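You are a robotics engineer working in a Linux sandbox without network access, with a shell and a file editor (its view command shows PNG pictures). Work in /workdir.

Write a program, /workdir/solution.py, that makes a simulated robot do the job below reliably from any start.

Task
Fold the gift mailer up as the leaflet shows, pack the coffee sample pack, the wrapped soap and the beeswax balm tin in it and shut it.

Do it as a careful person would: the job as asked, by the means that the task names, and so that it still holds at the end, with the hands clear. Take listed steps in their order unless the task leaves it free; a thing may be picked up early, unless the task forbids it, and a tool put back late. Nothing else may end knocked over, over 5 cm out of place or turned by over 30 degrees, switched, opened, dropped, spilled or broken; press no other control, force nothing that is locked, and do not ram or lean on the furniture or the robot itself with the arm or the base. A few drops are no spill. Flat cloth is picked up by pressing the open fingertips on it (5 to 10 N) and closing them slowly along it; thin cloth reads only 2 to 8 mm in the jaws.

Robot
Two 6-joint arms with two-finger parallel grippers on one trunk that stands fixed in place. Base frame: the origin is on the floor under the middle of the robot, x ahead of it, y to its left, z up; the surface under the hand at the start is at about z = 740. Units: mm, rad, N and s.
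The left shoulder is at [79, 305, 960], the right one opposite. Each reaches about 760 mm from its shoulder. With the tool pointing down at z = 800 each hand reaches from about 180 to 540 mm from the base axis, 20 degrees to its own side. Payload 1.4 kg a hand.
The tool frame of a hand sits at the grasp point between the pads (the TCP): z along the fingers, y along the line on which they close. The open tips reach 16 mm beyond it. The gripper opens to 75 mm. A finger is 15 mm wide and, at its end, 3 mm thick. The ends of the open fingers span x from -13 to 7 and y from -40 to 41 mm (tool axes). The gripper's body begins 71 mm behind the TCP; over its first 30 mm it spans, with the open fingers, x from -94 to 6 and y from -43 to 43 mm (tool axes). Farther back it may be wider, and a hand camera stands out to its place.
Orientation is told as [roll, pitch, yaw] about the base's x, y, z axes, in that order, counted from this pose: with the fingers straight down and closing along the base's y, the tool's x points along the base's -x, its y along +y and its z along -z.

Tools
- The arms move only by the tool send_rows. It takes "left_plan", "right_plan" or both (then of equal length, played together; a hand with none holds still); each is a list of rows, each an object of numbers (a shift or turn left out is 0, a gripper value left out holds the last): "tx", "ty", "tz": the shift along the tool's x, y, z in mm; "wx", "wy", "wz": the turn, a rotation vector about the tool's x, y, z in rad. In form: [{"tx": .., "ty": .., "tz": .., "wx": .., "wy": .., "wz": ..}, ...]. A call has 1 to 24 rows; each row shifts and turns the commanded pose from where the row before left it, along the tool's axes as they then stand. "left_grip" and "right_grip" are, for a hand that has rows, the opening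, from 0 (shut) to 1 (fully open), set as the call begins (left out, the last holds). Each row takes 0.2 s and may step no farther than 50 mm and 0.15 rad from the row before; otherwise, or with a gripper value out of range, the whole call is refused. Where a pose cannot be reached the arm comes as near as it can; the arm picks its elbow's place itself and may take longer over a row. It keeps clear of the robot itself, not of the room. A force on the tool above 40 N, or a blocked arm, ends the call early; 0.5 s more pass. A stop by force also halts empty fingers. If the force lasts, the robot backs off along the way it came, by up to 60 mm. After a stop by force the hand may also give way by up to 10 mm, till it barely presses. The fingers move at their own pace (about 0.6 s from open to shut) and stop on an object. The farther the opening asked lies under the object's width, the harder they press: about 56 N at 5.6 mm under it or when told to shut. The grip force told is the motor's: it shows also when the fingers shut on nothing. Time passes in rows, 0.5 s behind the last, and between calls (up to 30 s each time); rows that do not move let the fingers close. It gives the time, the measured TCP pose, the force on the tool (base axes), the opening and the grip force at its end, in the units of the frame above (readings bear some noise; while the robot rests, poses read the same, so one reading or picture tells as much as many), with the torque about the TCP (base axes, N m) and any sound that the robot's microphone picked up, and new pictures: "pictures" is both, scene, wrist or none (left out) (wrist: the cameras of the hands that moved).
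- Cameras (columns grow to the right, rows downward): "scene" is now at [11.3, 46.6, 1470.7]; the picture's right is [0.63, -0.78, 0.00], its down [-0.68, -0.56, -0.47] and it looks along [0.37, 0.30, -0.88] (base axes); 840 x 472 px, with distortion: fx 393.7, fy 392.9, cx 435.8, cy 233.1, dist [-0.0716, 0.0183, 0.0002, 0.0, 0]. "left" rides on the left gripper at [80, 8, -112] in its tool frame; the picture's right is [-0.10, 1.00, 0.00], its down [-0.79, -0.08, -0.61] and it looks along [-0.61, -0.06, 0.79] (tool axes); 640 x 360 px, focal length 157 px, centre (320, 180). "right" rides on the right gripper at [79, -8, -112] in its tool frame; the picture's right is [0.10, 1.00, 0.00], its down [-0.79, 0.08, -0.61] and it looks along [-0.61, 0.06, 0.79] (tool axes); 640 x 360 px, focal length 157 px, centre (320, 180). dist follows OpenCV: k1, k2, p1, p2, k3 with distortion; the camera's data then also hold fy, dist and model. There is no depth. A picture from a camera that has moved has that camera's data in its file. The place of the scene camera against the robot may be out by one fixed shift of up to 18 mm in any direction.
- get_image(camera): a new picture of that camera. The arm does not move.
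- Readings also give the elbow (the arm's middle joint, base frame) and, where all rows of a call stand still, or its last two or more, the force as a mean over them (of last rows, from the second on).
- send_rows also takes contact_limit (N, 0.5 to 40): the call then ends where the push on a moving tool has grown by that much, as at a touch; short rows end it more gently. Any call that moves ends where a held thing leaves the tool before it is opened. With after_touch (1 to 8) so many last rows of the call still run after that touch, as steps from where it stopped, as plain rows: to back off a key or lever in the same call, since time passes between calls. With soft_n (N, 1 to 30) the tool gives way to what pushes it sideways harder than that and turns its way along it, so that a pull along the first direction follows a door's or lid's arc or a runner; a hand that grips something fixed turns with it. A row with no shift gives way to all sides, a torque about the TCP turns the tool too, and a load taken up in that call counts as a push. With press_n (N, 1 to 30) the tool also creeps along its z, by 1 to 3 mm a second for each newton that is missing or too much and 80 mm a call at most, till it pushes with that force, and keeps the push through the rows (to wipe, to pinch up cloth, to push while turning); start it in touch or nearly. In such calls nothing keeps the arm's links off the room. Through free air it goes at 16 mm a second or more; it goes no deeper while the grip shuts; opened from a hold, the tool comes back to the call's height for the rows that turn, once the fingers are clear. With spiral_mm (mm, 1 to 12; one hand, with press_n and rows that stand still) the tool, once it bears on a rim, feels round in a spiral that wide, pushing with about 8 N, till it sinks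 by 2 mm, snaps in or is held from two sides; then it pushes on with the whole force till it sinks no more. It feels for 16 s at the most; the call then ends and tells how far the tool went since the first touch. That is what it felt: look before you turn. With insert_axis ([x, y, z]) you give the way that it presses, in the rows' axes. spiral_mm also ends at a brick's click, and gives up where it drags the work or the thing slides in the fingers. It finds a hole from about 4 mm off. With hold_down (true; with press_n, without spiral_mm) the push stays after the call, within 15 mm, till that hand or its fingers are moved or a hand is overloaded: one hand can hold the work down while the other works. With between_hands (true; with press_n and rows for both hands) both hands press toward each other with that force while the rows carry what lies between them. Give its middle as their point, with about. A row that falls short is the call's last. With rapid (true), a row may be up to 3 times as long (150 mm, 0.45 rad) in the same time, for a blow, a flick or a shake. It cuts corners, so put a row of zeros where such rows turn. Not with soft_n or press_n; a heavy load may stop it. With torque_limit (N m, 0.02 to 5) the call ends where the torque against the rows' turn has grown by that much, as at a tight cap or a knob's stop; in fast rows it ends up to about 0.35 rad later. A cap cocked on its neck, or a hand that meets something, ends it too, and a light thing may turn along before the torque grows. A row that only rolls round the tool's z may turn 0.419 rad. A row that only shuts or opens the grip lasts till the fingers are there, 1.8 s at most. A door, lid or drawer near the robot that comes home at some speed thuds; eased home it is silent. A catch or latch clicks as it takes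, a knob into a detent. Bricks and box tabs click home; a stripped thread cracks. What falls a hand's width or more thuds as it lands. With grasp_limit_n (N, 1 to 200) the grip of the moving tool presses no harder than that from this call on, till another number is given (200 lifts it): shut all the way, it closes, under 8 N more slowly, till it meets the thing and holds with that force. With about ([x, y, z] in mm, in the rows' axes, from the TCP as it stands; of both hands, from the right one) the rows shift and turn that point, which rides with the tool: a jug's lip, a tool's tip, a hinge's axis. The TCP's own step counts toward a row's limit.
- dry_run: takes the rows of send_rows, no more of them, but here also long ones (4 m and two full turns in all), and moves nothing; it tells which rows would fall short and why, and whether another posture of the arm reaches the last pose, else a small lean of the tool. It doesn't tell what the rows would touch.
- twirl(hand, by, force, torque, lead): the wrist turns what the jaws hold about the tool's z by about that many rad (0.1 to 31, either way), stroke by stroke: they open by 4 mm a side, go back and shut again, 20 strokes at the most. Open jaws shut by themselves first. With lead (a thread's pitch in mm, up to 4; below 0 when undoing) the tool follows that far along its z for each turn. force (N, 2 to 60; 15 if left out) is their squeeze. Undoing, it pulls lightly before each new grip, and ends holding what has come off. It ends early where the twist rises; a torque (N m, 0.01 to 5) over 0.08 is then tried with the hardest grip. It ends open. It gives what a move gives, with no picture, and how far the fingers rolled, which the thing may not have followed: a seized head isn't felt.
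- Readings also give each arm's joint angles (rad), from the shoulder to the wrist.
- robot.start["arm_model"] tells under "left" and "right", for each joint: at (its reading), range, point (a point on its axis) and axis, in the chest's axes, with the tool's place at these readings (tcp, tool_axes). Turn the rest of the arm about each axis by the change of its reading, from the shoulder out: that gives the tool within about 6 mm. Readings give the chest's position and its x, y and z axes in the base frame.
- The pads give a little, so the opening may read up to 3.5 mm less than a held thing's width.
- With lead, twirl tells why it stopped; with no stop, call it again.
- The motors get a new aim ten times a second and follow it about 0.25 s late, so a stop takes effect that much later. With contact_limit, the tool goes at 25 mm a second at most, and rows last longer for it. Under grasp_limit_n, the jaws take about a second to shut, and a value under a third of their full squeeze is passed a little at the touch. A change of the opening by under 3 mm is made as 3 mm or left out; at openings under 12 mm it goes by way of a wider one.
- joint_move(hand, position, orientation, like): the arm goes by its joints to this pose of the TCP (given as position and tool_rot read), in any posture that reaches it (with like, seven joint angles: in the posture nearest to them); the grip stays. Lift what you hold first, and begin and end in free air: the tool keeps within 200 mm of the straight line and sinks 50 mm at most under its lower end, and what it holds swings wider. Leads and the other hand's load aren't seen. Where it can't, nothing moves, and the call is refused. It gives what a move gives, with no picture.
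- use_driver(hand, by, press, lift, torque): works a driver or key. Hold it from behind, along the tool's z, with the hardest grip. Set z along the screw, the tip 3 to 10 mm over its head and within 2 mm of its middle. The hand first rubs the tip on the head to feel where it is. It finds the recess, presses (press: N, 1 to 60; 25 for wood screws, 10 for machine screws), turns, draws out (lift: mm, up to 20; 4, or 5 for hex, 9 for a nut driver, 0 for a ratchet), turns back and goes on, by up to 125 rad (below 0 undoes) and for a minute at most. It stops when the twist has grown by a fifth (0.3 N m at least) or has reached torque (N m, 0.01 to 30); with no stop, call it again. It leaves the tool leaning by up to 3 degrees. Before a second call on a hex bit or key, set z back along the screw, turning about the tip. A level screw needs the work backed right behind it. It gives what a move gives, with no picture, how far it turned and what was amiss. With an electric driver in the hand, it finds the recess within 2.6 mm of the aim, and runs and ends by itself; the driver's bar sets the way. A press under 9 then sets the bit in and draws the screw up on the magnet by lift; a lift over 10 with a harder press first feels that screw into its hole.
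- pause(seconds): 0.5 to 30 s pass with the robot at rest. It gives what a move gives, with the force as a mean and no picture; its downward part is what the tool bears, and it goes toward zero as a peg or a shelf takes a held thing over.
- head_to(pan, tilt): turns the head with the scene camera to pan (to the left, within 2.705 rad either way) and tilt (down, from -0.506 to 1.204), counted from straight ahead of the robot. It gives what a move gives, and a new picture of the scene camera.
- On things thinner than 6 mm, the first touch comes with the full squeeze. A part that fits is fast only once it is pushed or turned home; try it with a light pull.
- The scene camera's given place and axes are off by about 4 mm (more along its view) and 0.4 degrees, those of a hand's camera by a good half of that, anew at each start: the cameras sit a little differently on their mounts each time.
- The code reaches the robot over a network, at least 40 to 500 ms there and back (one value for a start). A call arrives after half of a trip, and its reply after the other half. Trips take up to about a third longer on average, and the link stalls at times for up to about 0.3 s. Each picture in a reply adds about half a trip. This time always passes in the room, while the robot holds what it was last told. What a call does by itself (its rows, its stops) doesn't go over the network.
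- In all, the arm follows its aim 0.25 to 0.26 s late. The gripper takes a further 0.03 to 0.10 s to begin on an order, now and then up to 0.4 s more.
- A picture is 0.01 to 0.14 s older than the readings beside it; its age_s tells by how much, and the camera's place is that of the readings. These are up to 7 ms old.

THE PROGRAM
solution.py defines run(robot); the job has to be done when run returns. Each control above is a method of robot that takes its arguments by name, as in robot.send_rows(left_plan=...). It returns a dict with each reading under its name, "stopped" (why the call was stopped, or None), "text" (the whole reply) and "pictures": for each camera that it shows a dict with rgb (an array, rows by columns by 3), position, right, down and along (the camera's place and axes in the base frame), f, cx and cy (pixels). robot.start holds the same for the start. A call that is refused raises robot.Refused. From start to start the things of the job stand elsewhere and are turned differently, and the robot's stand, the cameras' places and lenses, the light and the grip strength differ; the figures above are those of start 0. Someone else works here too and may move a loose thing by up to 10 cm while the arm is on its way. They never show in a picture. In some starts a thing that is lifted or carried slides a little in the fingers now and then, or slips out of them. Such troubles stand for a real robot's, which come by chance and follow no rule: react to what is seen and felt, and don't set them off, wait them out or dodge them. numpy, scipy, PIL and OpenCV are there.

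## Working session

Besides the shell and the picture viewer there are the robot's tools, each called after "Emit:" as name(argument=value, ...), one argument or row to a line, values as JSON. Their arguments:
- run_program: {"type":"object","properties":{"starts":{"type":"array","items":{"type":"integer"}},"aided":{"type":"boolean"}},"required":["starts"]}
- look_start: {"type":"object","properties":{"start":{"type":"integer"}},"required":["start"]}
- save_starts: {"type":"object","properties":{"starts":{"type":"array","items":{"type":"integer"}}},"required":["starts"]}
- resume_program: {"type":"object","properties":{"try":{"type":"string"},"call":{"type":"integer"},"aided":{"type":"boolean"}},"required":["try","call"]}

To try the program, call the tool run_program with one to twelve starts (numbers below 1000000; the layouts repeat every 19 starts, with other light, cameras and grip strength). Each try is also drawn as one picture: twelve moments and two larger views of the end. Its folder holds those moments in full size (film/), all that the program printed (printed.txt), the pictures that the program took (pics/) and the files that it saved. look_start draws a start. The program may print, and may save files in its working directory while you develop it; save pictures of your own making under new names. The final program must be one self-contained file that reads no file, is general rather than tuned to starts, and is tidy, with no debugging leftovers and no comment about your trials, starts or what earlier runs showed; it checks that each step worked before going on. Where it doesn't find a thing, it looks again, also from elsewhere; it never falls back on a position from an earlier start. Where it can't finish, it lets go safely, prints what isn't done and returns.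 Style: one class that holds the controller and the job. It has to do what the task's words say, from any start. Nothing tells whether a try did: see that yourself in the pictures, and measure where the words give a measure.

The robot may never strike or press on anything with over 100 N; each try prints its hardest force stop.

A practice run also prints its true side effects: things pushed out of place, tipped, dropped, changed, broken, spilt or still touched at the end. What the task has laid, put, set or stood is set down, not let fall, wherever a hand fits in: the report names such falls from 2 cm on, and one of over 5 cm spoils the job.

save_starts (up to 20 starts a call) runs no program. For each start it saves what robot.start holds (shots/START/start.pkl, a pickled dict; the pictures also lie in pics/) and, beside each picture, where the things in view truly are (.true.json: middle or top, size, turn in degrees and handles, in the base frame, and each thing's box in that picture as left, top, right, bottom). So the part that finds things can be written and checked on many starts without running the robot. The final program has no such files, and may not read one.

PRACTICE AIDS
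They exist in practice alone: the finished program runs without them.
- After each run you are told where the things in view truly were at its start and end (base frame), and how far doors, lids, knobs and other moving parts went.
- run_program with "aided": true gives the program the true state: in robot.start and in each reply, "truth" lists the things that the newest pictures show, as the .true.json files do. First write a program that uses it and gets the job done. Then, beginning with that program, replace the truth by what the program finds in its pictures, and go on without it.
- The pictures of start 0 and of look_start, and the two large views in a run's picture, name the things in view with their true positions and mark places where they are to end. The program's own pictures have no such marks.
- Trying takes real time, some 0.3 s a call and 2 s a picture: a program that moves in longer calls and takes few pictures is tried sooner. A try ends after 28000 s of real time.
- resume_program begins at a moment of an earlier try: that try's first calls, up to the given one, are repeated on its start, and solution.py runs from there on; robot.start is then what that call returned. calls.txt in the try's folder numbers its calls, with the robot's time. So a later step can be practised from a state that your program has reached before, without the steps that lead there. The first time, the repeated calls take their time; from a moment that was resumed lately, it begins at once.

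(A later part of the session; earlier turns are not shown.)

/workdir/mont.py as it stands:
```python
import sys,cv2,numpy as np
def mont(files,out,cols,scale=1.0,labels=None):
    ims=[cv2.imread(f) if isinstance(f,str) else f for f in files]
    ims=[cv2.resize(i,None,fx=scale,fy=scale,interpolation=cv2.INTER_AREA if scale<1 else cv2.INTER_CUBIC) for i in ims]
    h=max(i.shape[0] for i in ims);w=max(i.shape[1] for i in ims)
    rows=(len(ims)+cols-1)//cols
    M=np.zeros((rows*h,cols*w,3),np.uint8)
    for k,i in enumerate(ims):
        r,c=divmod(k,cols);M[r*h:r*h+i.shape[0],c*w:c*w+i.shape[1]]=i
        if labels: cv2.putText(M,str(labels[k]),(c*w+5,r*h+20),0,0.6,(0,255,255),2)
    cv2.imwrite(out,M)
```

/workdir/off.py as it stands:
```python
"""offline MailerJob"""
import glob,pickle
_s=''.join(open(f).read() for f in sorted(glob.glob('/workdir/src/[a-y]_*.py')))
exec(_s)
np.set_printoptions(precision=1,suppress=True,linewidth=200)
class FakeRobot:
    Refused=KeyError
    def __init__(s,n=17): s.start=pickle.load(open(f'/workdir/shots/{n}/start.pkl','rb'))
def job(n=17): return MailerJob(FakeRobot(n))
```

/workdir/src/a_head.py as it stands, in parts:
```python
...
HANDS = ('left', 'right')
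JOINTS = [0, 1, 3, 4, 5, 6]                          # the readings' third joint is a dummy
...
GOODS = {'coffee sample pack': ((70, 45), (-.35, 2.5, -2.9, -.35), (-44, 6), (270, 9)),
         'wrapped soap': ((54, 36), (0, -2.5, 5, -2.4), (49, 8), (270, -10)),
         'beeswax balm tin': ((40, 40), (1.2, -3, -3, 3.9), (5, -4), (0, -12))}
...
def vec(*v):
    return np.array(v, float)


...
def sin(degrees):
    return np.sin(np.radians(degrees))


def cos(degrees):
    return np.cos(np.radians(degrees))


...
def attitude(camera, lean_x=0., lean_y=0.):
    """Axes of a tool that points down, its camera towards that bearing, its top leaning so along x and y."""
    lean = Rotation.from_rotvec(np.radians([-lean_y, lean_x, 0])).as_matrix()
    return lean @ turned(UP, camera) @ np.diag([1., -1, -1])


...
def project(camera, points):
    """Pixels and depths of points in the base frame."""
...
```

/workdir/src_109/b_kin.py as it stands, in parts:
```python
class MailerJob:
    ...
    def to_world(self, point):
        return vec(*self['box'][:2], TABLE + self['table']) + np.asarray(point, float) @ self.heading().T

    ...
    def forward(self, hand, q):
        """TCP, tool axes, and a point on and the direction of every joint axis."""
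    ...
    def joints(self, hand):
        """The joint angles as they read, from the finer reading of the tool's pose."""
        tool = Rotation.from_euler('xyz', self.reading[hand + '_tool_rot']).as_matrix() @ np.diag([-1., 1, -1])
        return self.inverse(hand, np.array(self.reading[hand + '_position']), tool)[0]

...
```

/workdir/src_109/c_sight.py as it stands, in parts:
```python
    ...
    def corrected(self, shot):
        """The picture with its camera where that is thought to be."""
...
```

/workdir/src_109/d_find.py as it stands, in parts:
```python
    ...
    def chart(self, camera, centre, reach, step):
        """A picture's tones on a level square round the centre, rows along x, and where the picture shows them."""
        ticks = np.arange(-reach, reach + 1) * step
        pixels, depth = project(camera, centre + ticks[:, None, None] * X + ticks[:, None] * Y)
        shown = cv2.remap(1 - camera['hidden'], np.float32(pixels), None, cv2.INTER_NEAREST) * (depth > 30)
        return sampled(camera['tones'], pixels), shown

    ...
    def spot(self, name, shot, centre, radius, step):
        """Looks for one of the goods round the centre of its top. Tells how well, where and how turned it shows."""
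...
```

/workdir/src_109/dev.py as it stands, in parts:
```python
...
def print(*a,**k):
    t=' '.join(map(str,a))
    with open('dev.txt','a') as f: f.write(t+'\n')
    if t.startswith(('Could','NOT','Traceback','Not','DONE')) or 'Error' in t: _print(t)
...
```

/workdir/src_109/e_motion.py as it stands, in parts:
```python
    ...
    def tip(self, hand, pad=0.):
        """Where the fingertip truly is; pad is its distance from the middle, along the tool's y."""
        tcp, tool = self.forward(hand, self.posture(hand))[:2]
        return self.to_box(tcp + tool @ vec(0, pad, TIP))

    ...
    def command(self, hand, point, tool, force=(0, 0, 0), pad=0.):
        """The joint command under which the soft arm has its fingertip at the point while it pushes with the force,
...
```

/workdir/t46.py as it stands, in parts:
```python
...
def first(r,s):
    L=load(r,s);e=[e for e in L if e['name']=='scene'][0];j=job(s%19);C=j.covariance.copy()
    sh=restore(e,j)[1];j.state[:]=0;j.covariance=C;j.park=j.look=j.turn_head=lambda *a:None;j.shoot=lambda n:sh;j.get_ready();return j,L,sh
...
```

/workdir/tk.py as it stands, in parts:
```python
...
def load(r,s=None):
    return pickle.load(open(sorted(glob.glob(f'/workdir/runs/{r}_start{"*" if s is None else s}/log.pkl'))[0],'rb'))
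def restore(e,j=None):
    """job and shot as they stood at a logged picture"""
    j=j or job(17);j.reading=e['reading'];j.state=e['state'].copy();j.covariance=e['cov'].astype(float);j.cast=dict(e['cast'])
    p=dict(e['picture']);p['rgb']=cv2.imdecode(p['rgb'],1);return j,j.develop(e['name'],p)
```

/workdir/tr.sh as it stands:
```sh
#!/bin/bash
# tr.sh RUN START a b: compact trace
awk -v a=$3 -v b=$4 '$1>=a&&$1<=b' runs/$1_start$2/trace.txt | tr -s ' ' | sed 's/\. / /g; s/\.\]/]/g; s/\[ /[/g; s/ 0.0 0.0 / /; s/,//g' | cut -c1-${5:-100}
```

```bash
cd /workdir && cat > t50.py <<'E'
from tk import *
L=load('110',11);es=[e for e in L if 478<=e['n']<=490];print([(e['n'],e['name']) for e in es])
ims=[];j=job(11)
for e in [e for e in es if e['name']=='right'][:1]+[e for e in es if e['name']=='scene'][:1]:
    j,s=restore(e,j);im=s['rgb'][...,::-1].copy();cam=j.corrected(s)
    p=project(cam,j.to_world((108,107,25)))[0] if 0 else project(cam,vec(621-6,28-2,765))[0]
    cv2.circle(im,tuple(int(v) for v in p),12,(0,255,0),1);ims.append(cv2.resize(im,(840,472)));print(j.tip('right'),j.to_world(j.tip('right')),j.to_world((108,107,25)),j.to_world((97,195,24)))
cv2.imwrite('v/a.png',np.vstack(ims))
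E
python t50.py
```

```text
[(478, 'scene'), (480, 'scene'), (483, 'right'), (489, 'scene')]
[111.9 108.5 108.3] [522.6  16.9 849.2] [520.9  20.7 765.9] [608.2  35.9 764.9]
[205.1 -48.6 233.7] [368.9 -83.8 974.6] [520.   20.2 765.9] [607.4  35.1 764.9]
```

View /workdir/v/a.png

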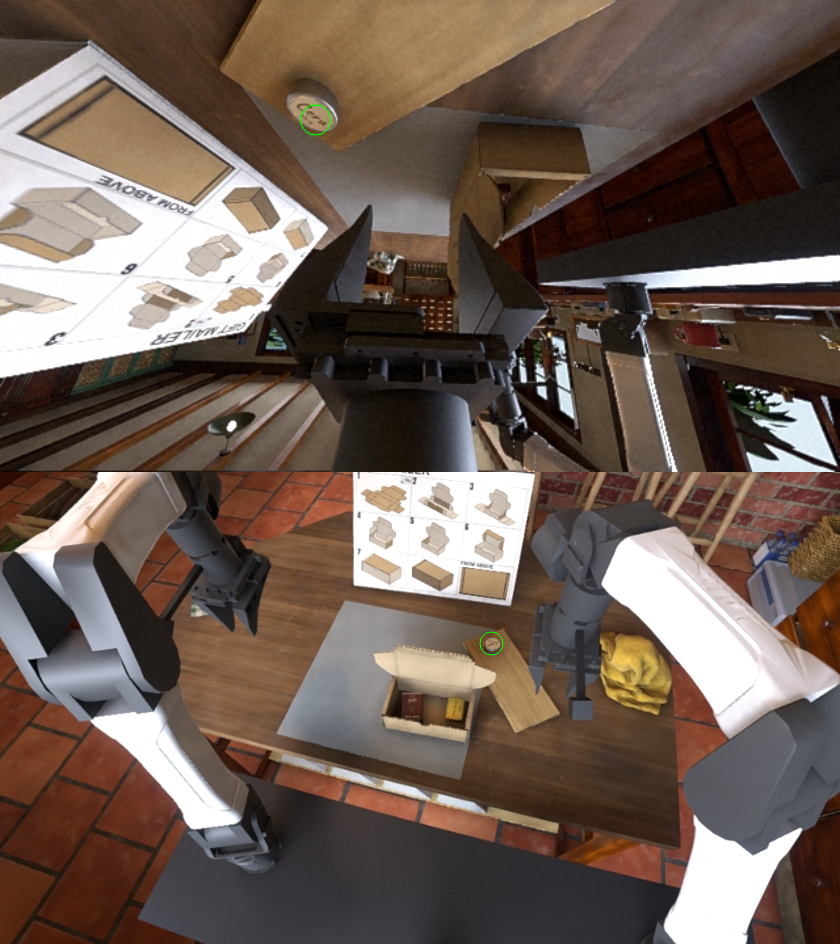

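```bash
cd /workdir && sed -n 1,75p src/c_sight.py; cat > t51.py <<'E'
from tk import *
import sys
name='beeswax balm tin';ims=[]
for r,ss in (('110',(11,19,37)),('109',(4,6)),('102',(7,9,10,12,13,14)),('104',(0,17,3)),('108',(18,2,8)),('095',(1,16,5))):
  for s in ss:
    L=load(r,s);j=job(s%19);out=[]
    es=[e for e in L if e['name']=='scene']
    T0=[t for t in es[0]['truth'] if t['name']==name] if 'truth' in es[0] else [t for t in es[0]['reading'].get('truth',[]) if t['name']==name]
    for e in es[3::4]:
        T=[t for t in (e.get('truth') or e['reading'].get('truth',[])) if t['name']==name]
        if not T or T[0]['centre'][2]<755: continue
        j,sh=restore(e,j);c=vec(*T[0]['centre'])+(0,0,8.5)
        out.append(round(j.spot(name,sh,c,30,2.)[0],2))
    print(s,*out)
E
python t51.py
```

```text
    # ---- Seeing the mailer

    def trace_blank(self):
        """Maps the panels of the flat blank and sets points along their outlines."""
        self.panel_map = np.full((1024, 1024), -1, np.int8)
        for index, (*_, outline) in enumerate(PANELS.values()):
            cv2.fillPoly(self.panel_map, [np.int32(np.round(np.array(outline) * 2 + 512))], index)
        names, rim = list(PANELS), []
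        for index, (name, (parent, _, _, outline)) in enumerate(PANELS.items()):
            corners = np.array(outline, float)
            for a, b in zip(corners, np.roll(corners, -1, 0)):
                normal = unit((b - a)[::-1] * (1, -1))
                normal *= -np.sign(cv2.pointPolygonTest(np.float32(corners), tuple((a + b) / 2 + normal), True))
                count = int(np.linalg.norm(b - a) / 5 + .3)
                for point in a + np.outer(np.arange(count) + .5, b - a) / max(count, 1):
                    beyond = self.panel_at(point + 1.2 * normal)
                    joined = beyond >= 0 and (names[beyond] == parent or PANELS[names[beyond]][0] == name)
                    rim.append((*point, *normal, index, beyond if joined else -1))
        self.rim = np.array(rim)
        self.carried = np.eye(len(names), dtype=bool)           # [panel, crease]: does the crease move the panel?
        for index, name in enumerate(names[1:], 1):
            self.carried[index] |= self.carried[names.index(PANELS[name][0])]

    def panel_at(self, points):
        cells = np.clip(np.round(points * 2 + 512), 0, 1023).astype(int)
        return self.panel_map[cells[..., 1], cells[..., 0]]

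    def shoot(self, name):
        """Takes a picture and prepares it for fitting."""
        return self.develop(name, self.robot.get_image(camera=name)['pictures'][name])

    def develop(self, name, picture):
        shot = dict(name=name, rgb=picture['rgb'], place=np.array(picture['position'], float),
                    axes=np.array([picture[k] for k in ('right', 'down', 'along')], float),
                    focal=vec(picture['f'], picture.get('fy', picture['f'])), centre=vec(picture['cx'], picture['cy']),
                    dist=picture.get('dist', (0, 0)))
        if name in HANDS:
            place, axes = self.mount[name]
            tool = shot['axes'].T @ axes
            shot['q'] = self.inverse(name, shot['place'] - tool @ place, tool)[0]
        logs = np.log(cv2.GaussianBlur(picture['rgb'].astype(np.float32), (0, 0), .7) + 10)
        shot['tones'] = logs @ np.float32([[.4, 1.3, 0], [.5, 0, 2], [.1, -1.3, -2]]) - self.cast.get(name, 0)
        shot['slopes'] = [cv2.Sobel(shot['tones'], -1, *order, scale=1 / 8) for order in ((1, 0), (0, 1))]
        shot['hidden'] = self.arm_mask(self.corrected(shot))
        return shot

    def balance(self, shot):
        """Learns a camera's colour cast from the flat blank."""
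        camera = self.corrected(shot)
        pixels = project(camera, self.to_world([[(x, y, CARD) for x in range(-60, 61, 10) for y in range(-80, 200, 10)]]))[0]
        shown = cv2.remap(1 - camera['hidden'], np.float32(pixels), None, cv2.INTER_NEAREST) > 0
        if shot['name'] not in self.cast and shown.sum() > 60 and self['back wall'] < 30:
            self.cast[shot['name']] = np.float32(np.median(sampled(shot['tones'], pixels)[shown], 0) - KRAFT)
            shot['tones'] -= self.cast[shot['name']]

    def corrected(self, shot):
        """The picture with its camera where that is thought to be."""
        name, place, axes = shot['name'], shot['place'], shot['axes']
        if name in HANDS:
            tcp, tool = self.forward(name, shot['q'] + np.radians(self[name]))[:2]
            place, axes = tcp + tool @ self.mount[name][0], self.mount[name][1] @ tool.T
        shift, turn = self[name + ' camera'].reshape(2, 3)
        return dict(shot, place=place + shift @ axes, axes=Rotation.from_rotvec(np.radians(turn)).as_matrix().T @ axes)

    def arm_mask(self, camera):
        """Where the robot itself shows in a picture."""
        mask = np.zeros(camera['rgb'].shape[:2], np.uint8)
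        parts = [np.array([(x, y, PLATFORM[1]) for x in (0, PLATFORM[0] + 8) for y in (-380, 380)])]
        for hand in HANDS:
            q = self.posture(hand)
            tcp, tool = self.forward(hand, q)[:2]
            finger = FINGER + Y * self.reading[hand + '_opening'] / 2
            own = [finger[:8], finger[4:], finger[:8] * (1, -1, 1), finger[4:] * (1, -1, 1), BODY]
            parts += [tcp + part @ tool.T for part in own + [BRACKET] * (hand != camera['name'])]
            if hand != camera['name']:Traceback (most recent call last):
  File "/workdir/t51.py", line 8, in <module>
    T0=[t for t in es[0]['truth'] if t['name']==name] if 'truth' in es[0] else [t for t in es[0]['reading'].get('truth',[]) if t['name']==name]
                                     ~^^^^^^^^
TypeError: string indices must be integers, not 'str'
```

```bash
cd /workdir && cat src/dev.py | cut -c1-220; python - <<'E'
from tk import *
L=load('110',11);e=L[5];print(e.keys(),type(e['truth']),list(e['truth'])[:30]);print(e['truth'].get('beeswax balm tin'))
E
sed -n 75,135p src/c_sight.py
```

```text
import pickle, base64, time, traceback
np.set_printoptions(precision=1, suppress=True, linewidth=200)
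_print=print
def print(*a,**k):
    t=' '.join(map(str,a))
    with open('dev.txt','a') as f: f.write(t+'\n')
    if t.startswith(('Could','NOT','Traceback','Not','DONE')) or 'Error' in t: _print(t)
def short(n): return ''.join(w[0] for w in n.split())
class Counter:
    def __init__(s,r,n=0): s.r=r;s.n=n;s.start=r.start;s.Refused=r.Refused;s.truth={};s.log=[];s.ways=[];s.see(r.start);s.last=None
    def see(s,d):
        s.fresh={t['name'].replace('gift mailer ',''):t for t in d.get('truth',[])};s.truth.update(s.fresh)
    def __getattr__(s,k):
        f=getattr(s.r,k)
        def g(**kw):
            d=f(**kw);s.n+=1
            if d.get('pictures'): s.see(d);s.last=d
            x=[l for l in d['text'].split('\n') if not l.startswith(('t:','left_','right_','chest','head','stops so far')) and 'joints allow' not in l and 'picture' not in l and 'camera' not in l]
            if x and k!='get_image': print('!!',s.n,[l[:110] for l in x])
            return d
        return g
class Dev(MailerJob):
    stage=''
    def true_box(s):
        T=s.robot.fresh
        if 'gift mailer' not in T: return None
        PV={n:PANELS[n][1] for n in('front wall','back wall','left outer wall','right outer wall') if n in T}
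        A=np.array([(0,0)]+list(PV.values()),float);B=np.array([T['gift mailer']['centre'][:2]]+[T[n]['pivot'][:2] for n in PV],float)
        a=A-A.mean(0);c=B-B.mean(0)
        y=np.degrees(np.arctan2((a[:,0]*c[:,1]-a[:,1]*c[:,0]).sum(),(a*c).sum())) if len(A)>3 else T['gift mailer']['yaw']
        return np.r_[B.mean(0)-turned(UP,y)[:2,:2]@A.mean(0),y]
    def tstr(s,full=False):
        b=s.true_box();T=s.robot.fresh;o=''
        if b is not None:
            e=s['box']-b;e[2]=(e[2]+180)%360-180;o=f"box {b.round()} err {e}"+(f" tilt {T['gift mailer']['tilt']}" if T['gift mailer']['tilt'] else '')
        return o+' '+' '.join(f"{short(n)}={T[n]['now']:.0f}"+(f"({s[n]:.0f})" if abs(T[n]['now']-s[n])>3 else '') for n in CREASES if n in T and (abs(T[n]['now']-s[n])>3 or full and abs(T[n]['now'])>2))
    def shoot(s,name):
        sh=MailerJob.shoot(s,name);p=dict(s.robot.last['pictures'][name]);p['rgb']=cv2.imencode('.png',p['rgb'])[1]
        s.robot.log.append(dict(n=s.robot.n,stage=s.stage,name=name,picture=p,truth=s.robot.fresh,box=s.true_box(),state=s.state.copy(),cov=s.covariance.astype(np.float32),cast=dict(getattr(s,'cast',{})),reading={k:v for
        return sh
    def check(s,name):
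        st={k:v for k,v in s.__dict__.items() if k not in('robot','reading','panel_map','troubles')}
        pickle.dump((s.robot.n,st),open(f'ck_{name}.pkl','wb'));print('== checkpoint',name,s.robot.n,s.tstr(True))
exec(DEVX)
def run(robot):
    if STATE:
        n,st=pickle.loads(base64.b64decode(STATE));j=Dev.__new__(Dev);j.__dict__.update(st);j.robot=Counter(robot,n);j.reading=robot.start;j.troubles=Setback,robot.Refused;j.trace_blank()
    else: j=Dev(Counter(robot))
    try: main(j)
    except Exception: print(traceback.format_exc()[-900:])
    finally: pickle.dump(j.robot.log,open('log.pkl','wb'));pickle.dump(j.robot.ways,open('ways.pkl','wb'))
dict_keys(['n', 'stage', 'name', 'picture', 'truth', 'box', 'state', 'cov', 'cast', 'reading']) <class 'dict'> ['gift mailer', 'coffee sample pack', 'inside', 'wrapped soap', 'beeswax balm tin', 'tuck flap', 'front wall', 'lid', 'right front ear', 'right lid wing', 'left lid wing', 'right outer wall', 'back wall', 'right wall top', 'left front ear', 'right inner wall']
{'name': 'beeswax balm tin', 'centre': [621.0, 28.0, 756.0], 'size': [40.0, 40.0, 17.0], 'yaw': 128.0, 'tilt': 0, 'foot_top_z': [748.0, 765.0]}
            if hand != camera['name']:
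                large = SPHERES[:, 4] > 20
                for pixel, depth, radius in zip(*project(camera, self.spheres(hand, q)[large]), SPHERES[large, 4]):
                    if depth > 60:
                        cv2.circle(mask, np.int32(pixel), int(1.3 * radius * camera['focal'][0] / depth), 1, -1)
        for part in parts[camera['name'] in HANDS:]:
            pixels, depth = project(camera, part)
            if (depth > 15).sum() > 2:
                cv2.fillConvexPoly(mask, cv2.convexHull(np.int32(pixels[depth > 15])), 1)
        return cv2.dilate(mask, np.ones((7, 7), np.uint8))

    def first_hit(self, eye, points, frames, spared):
        """How far behind each point the ray from the eye first meets a panel other than the spared one."""
        rays = points - eye
        nearest = np.full(len(points), np.inf)
        for index, (turn, shift) in enumerate(frames.values()):
            origin, ray = (eye - shift) @ turn, rays @ turn
            for face in (0, CARD):
                reach = (face - origin[2]) / (ray[:, 2] + 1e-9)
                hit = (self.panel_at(origin[:2] + reach[:, None] * ray[:, :2]) == index) & (reach > 0)
                nearest = np.where(hit & (spared != index), np.minimum(nearest, reach), nearest)
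        return (nearest - 1) * np.linalg.norm(rays, axis=1)

    def edges(self, camera):
        """The points of the card's edges that this camera should see."""
        frames = self.frames()
        eye = self.to_box(camera['place'])
        panel, joined = self.rim[:, 4:].T.astype(int)
        turns, shifts = (np.array(part) for part in zip(*frames.values()))
        middle = np.einsum('nij,nj->ni', turns[panel, :, :2], self.rim[:, :2]) + shifts[panel]
        outward = np.einsum('nij,nj->ni', turns[panel, :, :2], self.rim[:, 2:4])
        face = turns[panel, :, 2]
        middle += face * CARD / 2
        view = unit(eye - middle)
        side = np.sign((face * view).sum(1, keepdims=True))
        other = turns[joined, :, 2]
        bend = (face * other).sum(1)
        corner = (joined >= 0) & ((other * view).sum(1) * side[:, 0] > .1) & (bend > -.5)   # both faces show
        near = middle + side * np.where(corner[:, None], (face + other) / np.maximum(1 + bend, .5)[:, None], face) * CARD / 2
        far = middle - side * face * CARD / 2
        cut = (joined < 0) & ((outward * view).sum(1) > .1)                                  # the cut edge shows
        kept = ~corner | ((bend < .85) & (panel < joined))
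        points, face_points = np.r_[near[kept], far[cut]], np.r_[near[kept], near[cut]]
        outward, face, view, panel = (np.r_[a[kept], a[cut]] for a in (outward, face, view, panel))
        inner = np.r_[(corner | cut)[kept], np.zeros(cut.sum(), bool)]
        along = np.cross(face, outward)
        across = unit(np.cross(along, view))
        across *= np.sign((across * outward).sum(1, keepdims=True))
        behind = self.first_hit(eye, points + 3 * across, frames, panel)
        seen = (self.first_hit(eye, points, frames, panel) > -2) & (inner | (behind > 4))
        world, ahead, beside, on_face = (self.to_world(p) for p in (points, points + along, points + across, face_points - 4 * outward))
        pixels, depth = project(camera, world)
        tangent = project(camera, ahead)[0] - pixels
        normal = unit(tangent[:, ::-1] * (1, -1))
        normal *= np.sign(((project(camera, beside)[0] - pixels) * normal).sum(1, keepdims=True))
        height, width = camera['hidden'].shape
        cells = np.clip(np.round(pixels), 0, (width - 1, height - 1)).astype(int)
        seen &= (depth > 30) & (pixels > 4).all(1) & (pixels < (width - 5, height - 5)).all(1)
        seen &= camera['hidden'][cells[:, 1], cells[:, 0]] == 0
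        weight = np.clip(np.linalg.norm(tangent, axis=1) * 5 / 4, 0, 1) * np.where(inner | np.isfinite(behind), .6, 1)
        crowd = np.exp(-((pixels[:, None] - pixels[seen]) ** 2).sum(2) / 8) @ weight[seen]
```

```bash
cd /workdir && cat > t51.py <<'E'
from tk import *
import sys
name='beeswax balm tin';ims=[];D=[]
for r,ss in (('110',(11,19,37)),('109',(4,6)),('102',(7,9,10,12,13,14)),('104',(0,17,3)),('108',(18,2,8)),('095',(1,16,5))):
  for s in ss:
    L=load(r,s);j=job(s%19);out=[]
    es=[e for e in L if e['name']=='scene' and name in e['truth'] and e['truth'][name]['centre'][2]>755]
    for e in es[2::5]+es[-1:]:
        j,sh=restore(e,j);c=vec(*e['truth'][name]['centre'])+(0,0,8.5)
        if e['box'] is not None: c[:2]+=(j['box']-e['box'])[:2]
        sc,p,_=j.spot(name,sh,c,14,2.);out.append(round(sc,2))
    t,_=j.chart(j.corrected(sh),p,25,2.);lk=np.clip(t@GOODS[name][1][:3]+GOODS[name][1][3],0,1)
    rgb=j.chart(dict(j.corrected(sh),tones=np.float32(sh['rgb'][...,::-1])),p,25,2.)[0]
    ims.append(cv2.resize(np.hstack([np.uint8(rgb),np.uint8(np.dstack([lk]*3)*255)]),None,fx=2.4,fy=2.4,interpolation=cv2.INTER_NEAREST))
    print(s,*out,np.round(t[19:32,19:32].mean((0,1)),2),np.round(np.median(np.r_[t[:,:6].reshape(-1,3),t[:6].reshape(-1,3),t[-6:].reshape(-1,3),t[:,-6:].reshape(-1,3)],0),2))
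mont(ims,'v/a.png',4)
E
python t51.py
```

```text
11 0.66 0.86 0.86 0.24 0.15 0.23 0.14 0.23 0.14 [-0.4  0.6  0.5] [-0.7  1.   0.9]
19 0.92 0.91 0.9 0.91 0.9 0.53 0.91 -0.0 [-0.9 -0.2 -0.2] [-0.5  0.2  0.2]
37 0.57 0.87 0.89 0.88 0.89 0.86 0.03 0.03 [-0.2 -0.2 -0.2] [-0.4  0.2  0.2]
4 0.81 0.86 0.86 0.89 0.86 -0.0 [-0.8 -0.1 -0.2] [-0.5  0.2  0.2]
6 0.0 0.0 0.0 0.0 0.93 0.0 0.05 [-0.5  0.  -0. ] [-0.8  0.3  0.3]
7 0.06 0.01 -0.0 0.92 0.0 0.0 [-0.3  0.1  0. ] [-0.4  0.  -0. ]
9 0.78 0.9 0.9 0.91 0.0 0.0 [-0.7  0.1  0. ] [-0.4  0.  -0.1]
10 -0.01 0.63 0.0 0.93 0.5 0.0 [-0.9  0.1 -0. ] [-0.6  0.  -0.1]
12 0.93 0.93 0.93 0.05 0.0 [-0.  0. -0.] [-0.1 -0.1 -0.1]
13 0.92 0.93 0.92 0.93 0.92 0.0 [-0.9  0.2  0.1] [-0.6  0.1 -0. ]
14 0.88 0.9 0.91 0.92 0.0 [-0.8  0.2  0.1] [-0.5  0.  -0.1]
0 0.91 0.93 0.92 0.91 0.93 0.91 0.0 [-0.1 -0.1 -0.2] [-0.2 -0.1 -0.2]
17 0.19 0.54 0.54 0.7 0.52 0.0 [-0.7  0.3  0.1] [-0.4  0.  -0.1]
3 0.36 0.45 0.69 0.92 -0.0 0.0 [-0.9  0.3  0.2] [-0.7  0.  -0. ]
18 0.93 0.94 0.93 0.91 0.92 0.91 0.91 0.92 0.0 [ 0.6 -0.1 -0.1] [ 0.3 -0.1 -0.1]
2 0.93 0.93 0.93 0.93 0.93 0.0 [-0.5  0.2  0.1] [-0.4  0.  -0.1]
8 0.0 0.0 0.0 0.87 0.91 0.0 [-0.9  0.2  0.1] [-0.7  0.  -0.1]
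1 0.91 0.92 0.91 0.92 0.91 0.0 [ 0.2 -0.1 -0.1] [-0.2 -0.1 -0.1]
16 0.93 0.52 0.92 0.38 0.91 0.0 [-0.2 -0.3 -0.3] [ 0.2 -0.2 -0.2]
5 0.88 0.74 0.88 0.86 0.84 0.0 [-0.9  0.1  0. ] [-0.6  0.  -0. ]
```

View /workdir/v/a.png

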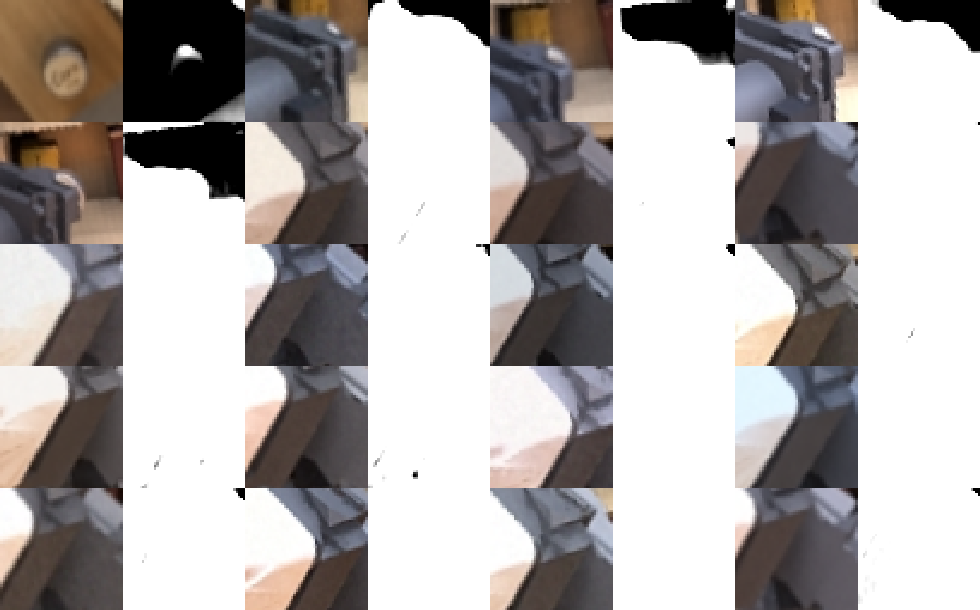

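```bash
cd /workdir && cat > t52.py <<'E'
from tk import *
import sys,off
G=sys.modules[job(0).spot.__func__.__module__].__dict__ if 0 else job(0).spot.__func__.__globals__
base={n:G['GOODS'][n] for n in GOODS}
def sc(j,name,sh,c,lift):
    b=base[name];G['GOODS'][name]=(b[0],b[1][:3]+(b[1][3]+lift,))+b[2:]
    r=j.spot(name,sh,c,10,2.)[0];G['GOODS'][name]=b;return r
R={n:[] for n in GOODS}
for r,ss in (('110',(11,19,37)),('109',(4,6,19)),('102',(7,9,10,12,13,14)),('104',(0,17,3)),('108',(18,2,8,4,6)),('095',(1,16,5))):
  for s in ss:
    L=load(r,s);j=job(s%19)
    for e in L:
        if not e['stage'].startswith('pack the'): continue
        name=e['stage'][9:];rd=e['reading']
        if name not in e['truth'] or e['name']=='left' or e['truth'][name]['centre'][2]>758: continue
        if e['name']=='scene' and rd['right_position'][1]>-480: continue
        c=vec(*e['truth'][name]['centre'])+(0,0,8.5)
        if e['name']=='right' and np.linalg.norm(c-rd['right_position'])>140: continue
        j,sh=restore(e,j);b=next(x for x in L[::-1] if x['n']<=e['n'] and x['box'] is not None);c[:2]+=(j['box']-b['box'])[:2]
        v=[round(float(sc(j,name,sh,c,l)),2) for l in (0,.6,1.2,-.6)];R[name].append(v[0])
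        if v[0]<.72: print(r,s,e['n'],name.split()[-1],e['name'],round(c[2]),v)
print({n:(len(v),np.median(v)) for n,v in R.items()})
E
python t52.py
```

```text
110 11 426 pack scene 760 [0.69, 0.46, 0.1, 0.41]
110 11 448 soap right 756 [0.58, 0.81, 0.86, 0.25]
110 11 480 tin scene 764 [0.23, 0.52, 0.81, 0.07]
110 11 491 tin scene 764 [0.23, 0.53, 0.83, 0.08]
110 11 502 tin scene 764 [0.23, 0.54, 0.83, 0.07]
110 11 513 tin scene 764 [0.23, 0.54, 0.83, 0.08]
110 11 524 tin scene 764 [0.23, 0.54, 0.83, 0.08]
110 11 535 tin scene 764 [0.23, 0.54, 0.83, 0.07]
110 19 515 pack scene 760 [0.67, 0.44, 0.09, 0.33]
109 4 380 pack right 764 [0.63, 0.67, 0.26, 0.22]
109 4 455 tin right 764 [0.71, 0.69, 0.58, 0.71]
109 6 374 pack right 764 [0.29, 0.3, 0.29, 0.16]
109 6 376 pack right 764 [0.27, 0.28, 0.12, 0.16]
109 6 387 pack right 764 [0.13, 0.18, 0.26, 0.06]
109 6 499 tin right 764 [0.67, 0.51, 0.28, 0.67]
109 19 453 pack scene 760 [0.68, 0.44, 0.08, 0.34]
102 7 377 pack scene 760 [0.68, 0.45, 0.08, 0.42]
102 7 447 tin right 764 [0.71, 0.43, 0.23, 0.81]
102 7 474 tin scene 760 [0.6, 0.68, 0.61, 0.23]
102 9 393 pack scene 760 [0.65, 0.41, 0.06, 0.37]
102 12 398 pack scene 760 [0.67, 0.43, 0.06, 0.31]
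102 13 382 soap right 764 [0.19, 0.52, 0.71, 0.11]
102 14 377 pack scene 760 [0.7, 0.46, 0.09, 0.45]
102 14 443 tin scene 760 [0.67, 0.7, 0.62, 0.44]
104 0 422 pack right 764 [0.63, 0.58, 0.17, 0.26]
104 17 437 tin scene 764 [0.7, 0.85, 0.89, 0.3]
104 17 440 tin right 764 [0.59, 0.86, 0.92, 0.23]
104 17 442 tin right 764 [0.51, 0.83, 0.88, 0.18]
104 17 450 tin scene 764 [0.68, 0.85, 0.89, 0.29]
104 17 453 tin right 764 [0.6, 0.86, 0.93, 0.24]
104 17 455 tin right 764 [0.59, 0.88, 0.9, 0.21]
108 2 393 pack scene 760 [0.68, 0.43, 0.07, 0.38]
108 8 419 pack scene 760 [0.68, 0.44, 0.07, 0.36]
108 4 430 pack right 764 [0.67, 0.64, 0.22, 0.27]
108 4 516 tin right 764 [0.71, 0.7, 0.61, 0.72]
108 6 531 pack scene 760 [0.69, 0.47, 0.1, 0.31]
108 6 538 soap right 764 [0.7, 0.65, 0.31, 0.69]
095 16 391 pack scene 760 [0.69, 0.55, 0.15, 0.3]
095 16 466 tin scene 760 [0.6, 0.44, 0.3, 0.72]
095 5 344 pack scene 760 [0.62, 0.45, 0.08, 0.3]
095 5 413 tin scene 760 [0.68, 0.83, 0.8, 0.25]
{'coffee sample pack': (97, np.float64(0.81)), 'wrapped soap': (104, np.float64(0.87)), 'beeswax balm tin': (103, np.float64(0.86))}
```

```bash
cd /workdir && cat > t53.py <<'E'
from tk import *
ims=[]
for r,s,n in (('109',6,374),('109',6,376),('109',6,387),('109',4,380),('104',0,422),('108',4,430),('095',5,344),('110',19,515)):
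    L=load(r,s);j=job(s%19);e=[e for e in L if e['n']==n][0];name=e['stage'][9:];j,sh=restore(e,j)
    c=vec(*e['truth'][name]['centre'])+(0,0,8.5);b=next(x for x in L[::-1] if x['n']<=e['n'] and x['box'] is not None);c[:2]+=(j['box']-b['box'])[:2]
    cam=j.corrected(sh);t,shown=j.chart(cam,c,70,1.);lk=np.clip(t@GOODS[name][1][:3]+GOODS[name][1][3],0,1)*shown
    rgb=j.chart(dict(cam,tones=np.float32(sh['rgb'][...,::-1])),c,70,1.)[0]
    ims.append(cv2.resize(np.hstack([np.uint8(rgb),np.uint8(np.dstack([lk]*3)*255)]),None,fx=1.5,fy=1.5));print(np.round(np.median(t[55:85,55:85],(0,1)),2),np.round(sh['tones'][0,0]*0+j.cast[e['name']],2))
mont(ims,'v/a.png',2)
E
python t53.py; grep -A12 "pack the coffee" runs/109_start6/dev.txt | grep "^locate\|^Could" | head -12
```

```text
[-0.4  1.   0.9] [ 5.2 -0.1 -0.1]
[-0.8  0.8  0.6] [ 5.2 -0.1 -0.1]
[-0.2  1.1  1. ] [ 5.2 -0.1 -0.1]
[-0.3  0.7  0.3] [ 4.8 -0.1 -0.1]
[-0.6  0.7  0.3] [5.  0.1 0.1]
[-0.4  0.7  0.3] [ 4.8 -0.1 -0.1]
[-0.9  1.   0.5] [ 5.2 -0.1 -0.1]
[-0.8  0.9  0.4] [5.1 0.  0. ]
locate coffee sample pack scene True [247. 197.  25.] 88
locate coffee sample pack right True [236. 242.  25.] 85
Could not pack the coffee sample pack this time: the coffee sample pack has been moved.
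locate coffee sample pack scene True [248. 203.  25.] 88
locate coffee sample pack right False [248. 203.  25.] 88
Could not pack the coffee sample pack this time: the coffee sample pack is no longer where it was.
locate coffee sample pack scene True [247. 197.  25.] 88
locate coffee sample pack right True [244. 207.  25.] 88
locate coffee sample pack scene True [-40.   8.  20.] 91
locate wrapped soap scene True [245. 118.  25.] 181
locate wrapped soap right True [249. 127.  25.] 175
locate wrapped soap scene True [53. 11. 20.] 262
```

View /workdir/v/a.png

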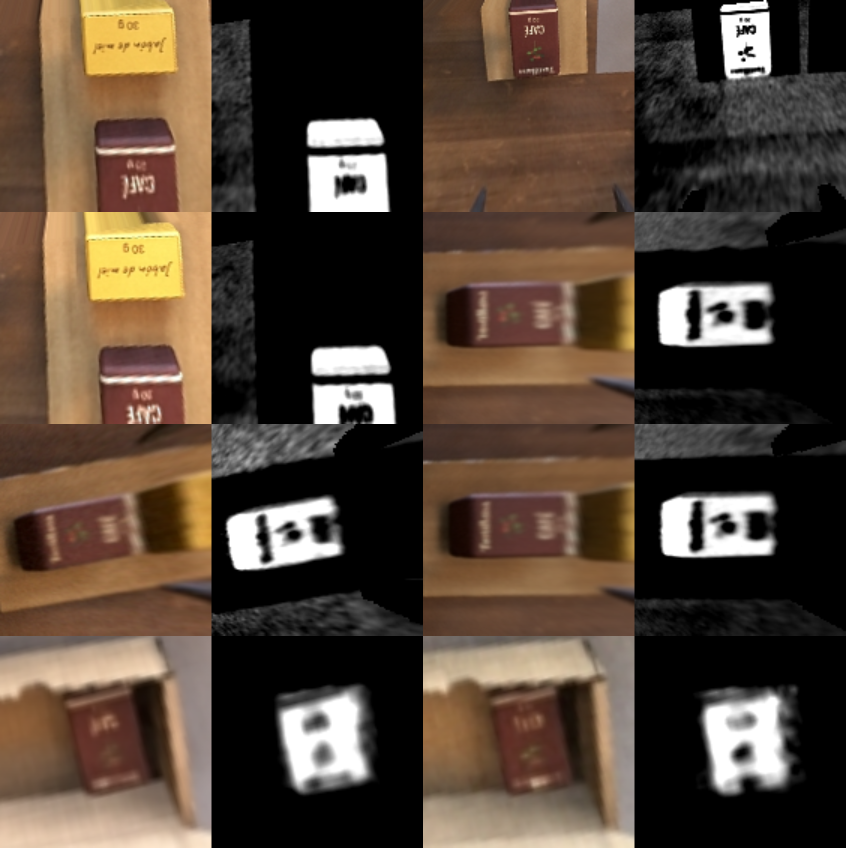

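```bash
cd /workdir && python - <<'E'
from tk import *
np.set_printoptions(precision=2,suppress=True,linewidth=170)
L=load('109',6);j=job(6)
for e in L:
    if 372<=e['n']<=402 and e['name']=='right':
        j,sh=restore(e,j);rd=e['reading'];p=e['picture']
        print(e['n'],rd['right_position'],rd['right_tool_rot'],'age',p.get('age_s'),'\n   q read',np.array(rd['right_joint angles'])[JOINTS],'q shot',sh['q'],'q ik',j.joints('right'),'\n   off',j['right'],'dcam',j.corrected(sh)['place']-sh['place'])
E
grep "^!!" runs/109_start6/dev.txt | cut -c1-140 | awk '$2>365&&$2<405'; ./tr.sh 109 6 371 400 | cut -d' ' -f1,6-9,15-17 | head -24
```

```text
374 [610.8, -152.5, 867.8] [0.013, -0.585, 0.019] age 0.033 
   q read [0.28 0.9  1.04 0.63 1.7  0.22] q shot [0.28 0.89 1.06 0.63 1.7  0.22] q ik [0.28 0.9  1.04 0.63 1.7  0.22] 
   off [ 1.78 -1.02  0.89 -4.32  1.01 -0.63] dcam [ 5.02 14.42  4.72]
376 [644.8, -141.6, 786.2] [-0.016, -0.52, -0.021] age 0.018 
   q read [0.29 1.34 0.49 0.82 1.74 0.27] q shot [0.29 1.35 0.48 0.83 1.74 0.27] q ik [0.29 1.34 0.49 0.82 1.74 0.27] 
   off [ 1.78 -1.02  0.89 -4.32  1.01 -0.63] dcam [ 6.15 16.33  4.73]
387 [617.6, -149.1, 872.0] [0.012, -0.595, 0.023] age 0.043 
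   q read [0.29 0.92 0.98 0.66 1.71 0.22] q shot [0.29 0.92 1.   0.65 1.71 0.22] q ik [0.29 0.92 0.98 0.66 1.71 0.22] 
   off [ 1.78 -1.02  0.89 -4.32  1.   -0.64] dcam [ 5.03 14.66  4.85]
398 [604.4, -150.7, 850.9] [0.0, -0.546, 0.023] age 0.048 
   q read [0.29 0.92 1.04 0.64 1.71 0.23] q shot [0.29 0.92 1.06 0.64 1.71 0.23] q ik [0.29 0.92 1.04 0.64 1.71 0.23] 
   off [ 1.78 -1.02  0.9  -4.32  1.   -0.64] dcam [ 5.08 14.32  4.28]
400 [615.3, -146.9, 796.3] [0.002, -0.553, 0.021] age 0.033 
   q read [0.29 1.04 1.05 0.51 1.71 0.23] q shot [0.29 1.04 1.06 0.51 1.71 0.23] q ik [0.29 1.04 1.05 0.51 1.71 0.23] 
   off [ 1.78 -1.02  0.9  -4.32  1.   -0.64] dcam [ 5.42 14.9   4.78]
372 r [250 198 198] [5.8 2.6 2.1]
373 r [249 202 125] [0.0 1.6 0.9]
375 r [240 238 42] [-4.7 -2.4 1.6]
377 r [240 240 36] [8.5 1.9 -0.9]
378 r [244 234 25] [2.1 1.2 -0.8]
379 r [237 209 113] [3.3 0.8 -1.1]
380 r [237 202 174] [2.1 0.3 -0.9]
381 r [150 -40 235] [-5.6 -3.6 -2.9]
383 r [611 -217 258] [-2.1 3.1 -3.0]
385 r [246 202 200] [2.9 0.3 1.6]
386 r [246 209 129] [-3.2 -1.1 1.6]
388 r [248 203 106] [-5.6 -1.4 -1.1]
389 r [246 203 107] [1.9 0.7 -0.2]
390 r [247 165 175] [5.8 1.5 0.3]
391 r [247 162 186] [-6.7 -2.9 -1.8]
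392 r [148 -36 236] [7.1 4.3 3.4]
394 r [611 -215 259] [2.5 -3.1 3.4]
396 r [246 199 208] [9.2 3.2 2.5]
397 r [247 195 107] [-3.8 -1.0 0.6]
399 r [244 207 53] [0.9 0.8 -0.1]
```

```bash
cd /workdir && python - <<'E'
from tk import *
import collections
D=collections.defaultdict(list)
for r,ss in (('110',(11,19,37)),('109',(4,6,19)),('102',(7,9,10,12,13,14)),('108',(18,2,8,4,6))):
  for s in ss:
    L=load(r,s);j=job(s%19);big=[]
    for e in L:
        if e['name']=='scene': continue
        j.reading=e['reading'];h=e['name'];place,axes=j.mount[h];p=e['picture'];tool=np.array([p[k] for k in ('right','down','along')]).T@axes
        tcp,t2=j.forward(h,j.joints(h))[:2];d=np.linalg.norm(np.array(p['position'])-(tcp+t2@place));D[e['stage'][:8]].append(d)
        if d>3: big.append((e['n'],round(d)))
    print(r,s,big)
print({k:np.percentile(v,(50,90,100)).round(1).tolist() for k,v in D.items()})
E
grep -n "get_image" -r runs/110_start37/calls.txt | head -2; grep -n "def get_image" -A8 dry.py
```

```text
110 11 []
110 19 []
110 37 []
109 4 []
109 6 [(376, 3), (387, 5), (398, 3)]
109 19 []
102 7 []
102 9 []
102 10 []
102 12 []
102 13 []
102 14 []
108 18 []
108 2 []
108 8 []
108 4 [(175, 3)]
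108 6 [(499, 4)]
{'bring th': [0.8, 1.3, 1.4], 'prise up': [0.6, 1.3, 2.3], 'raise th': [0.6, 1.1, 2.3], 'fold in ': [0.7, 1.4, 3.3], 'roll the': [0.6, 1.4, 2.7], 'pack the': [0.8, 1.6, 5.1], 'make roo': [0.7, 1.3, 1.4], 'crease t': [0.7, 1.5, 1.9], 'shut the': [0.7, 1.5, 2.8], 'put the ': [0.8, 1.4, 1.9]}
3:3 5.1 s get_image
5:5 9.2 s get_image
```

```bash
cd /workdir && python - <<'E'
from t46 import *
j,L,sh=first('110',19);j.state[:]=0
for x in (200,215,230,245,260):
    o=[]
    for h in HANDS:
        for t in (90,-90):
            for l in (0,12,20):
                r=[round(j.command(h,vec(x,-42,z),attitude(11+t,l*cos(11),l*sin(11)))[1]) for z in (0,60,130)]
                if min(r[:2])>-4: o.append(f'{h[0]}{t}/{l}:{r}')
    print(x,*o)
E
```

```text
200
215 l90/12:[-3, -2, 1] l90/20:[2, 2, 2]
230 l90/12:[5, 5, 9] l90/20:[10, 10, 10] r90/20:[-3, -3, -3] r-90/20:[2, 3, 10]
245 l90/0:[3, 3, 16] l90/12:[12, 12, 15] l90/20:[17, 17, 10] r90/20:[-1, -1, -1] r-90/12:[4, 4, 13] r-90/20:[10, 10, 12]
260 l90/0:[11, 11, 20] l90/12:[20, 20, 13] l90/20:[25, 20, 7] r90/12:[-3, -3, -3] r90/20:[0, 0, 0] r-90/0:[3, 3, 17] r-90/12:[11, 11, 18] r-90/20:[17, 17, 10]
```

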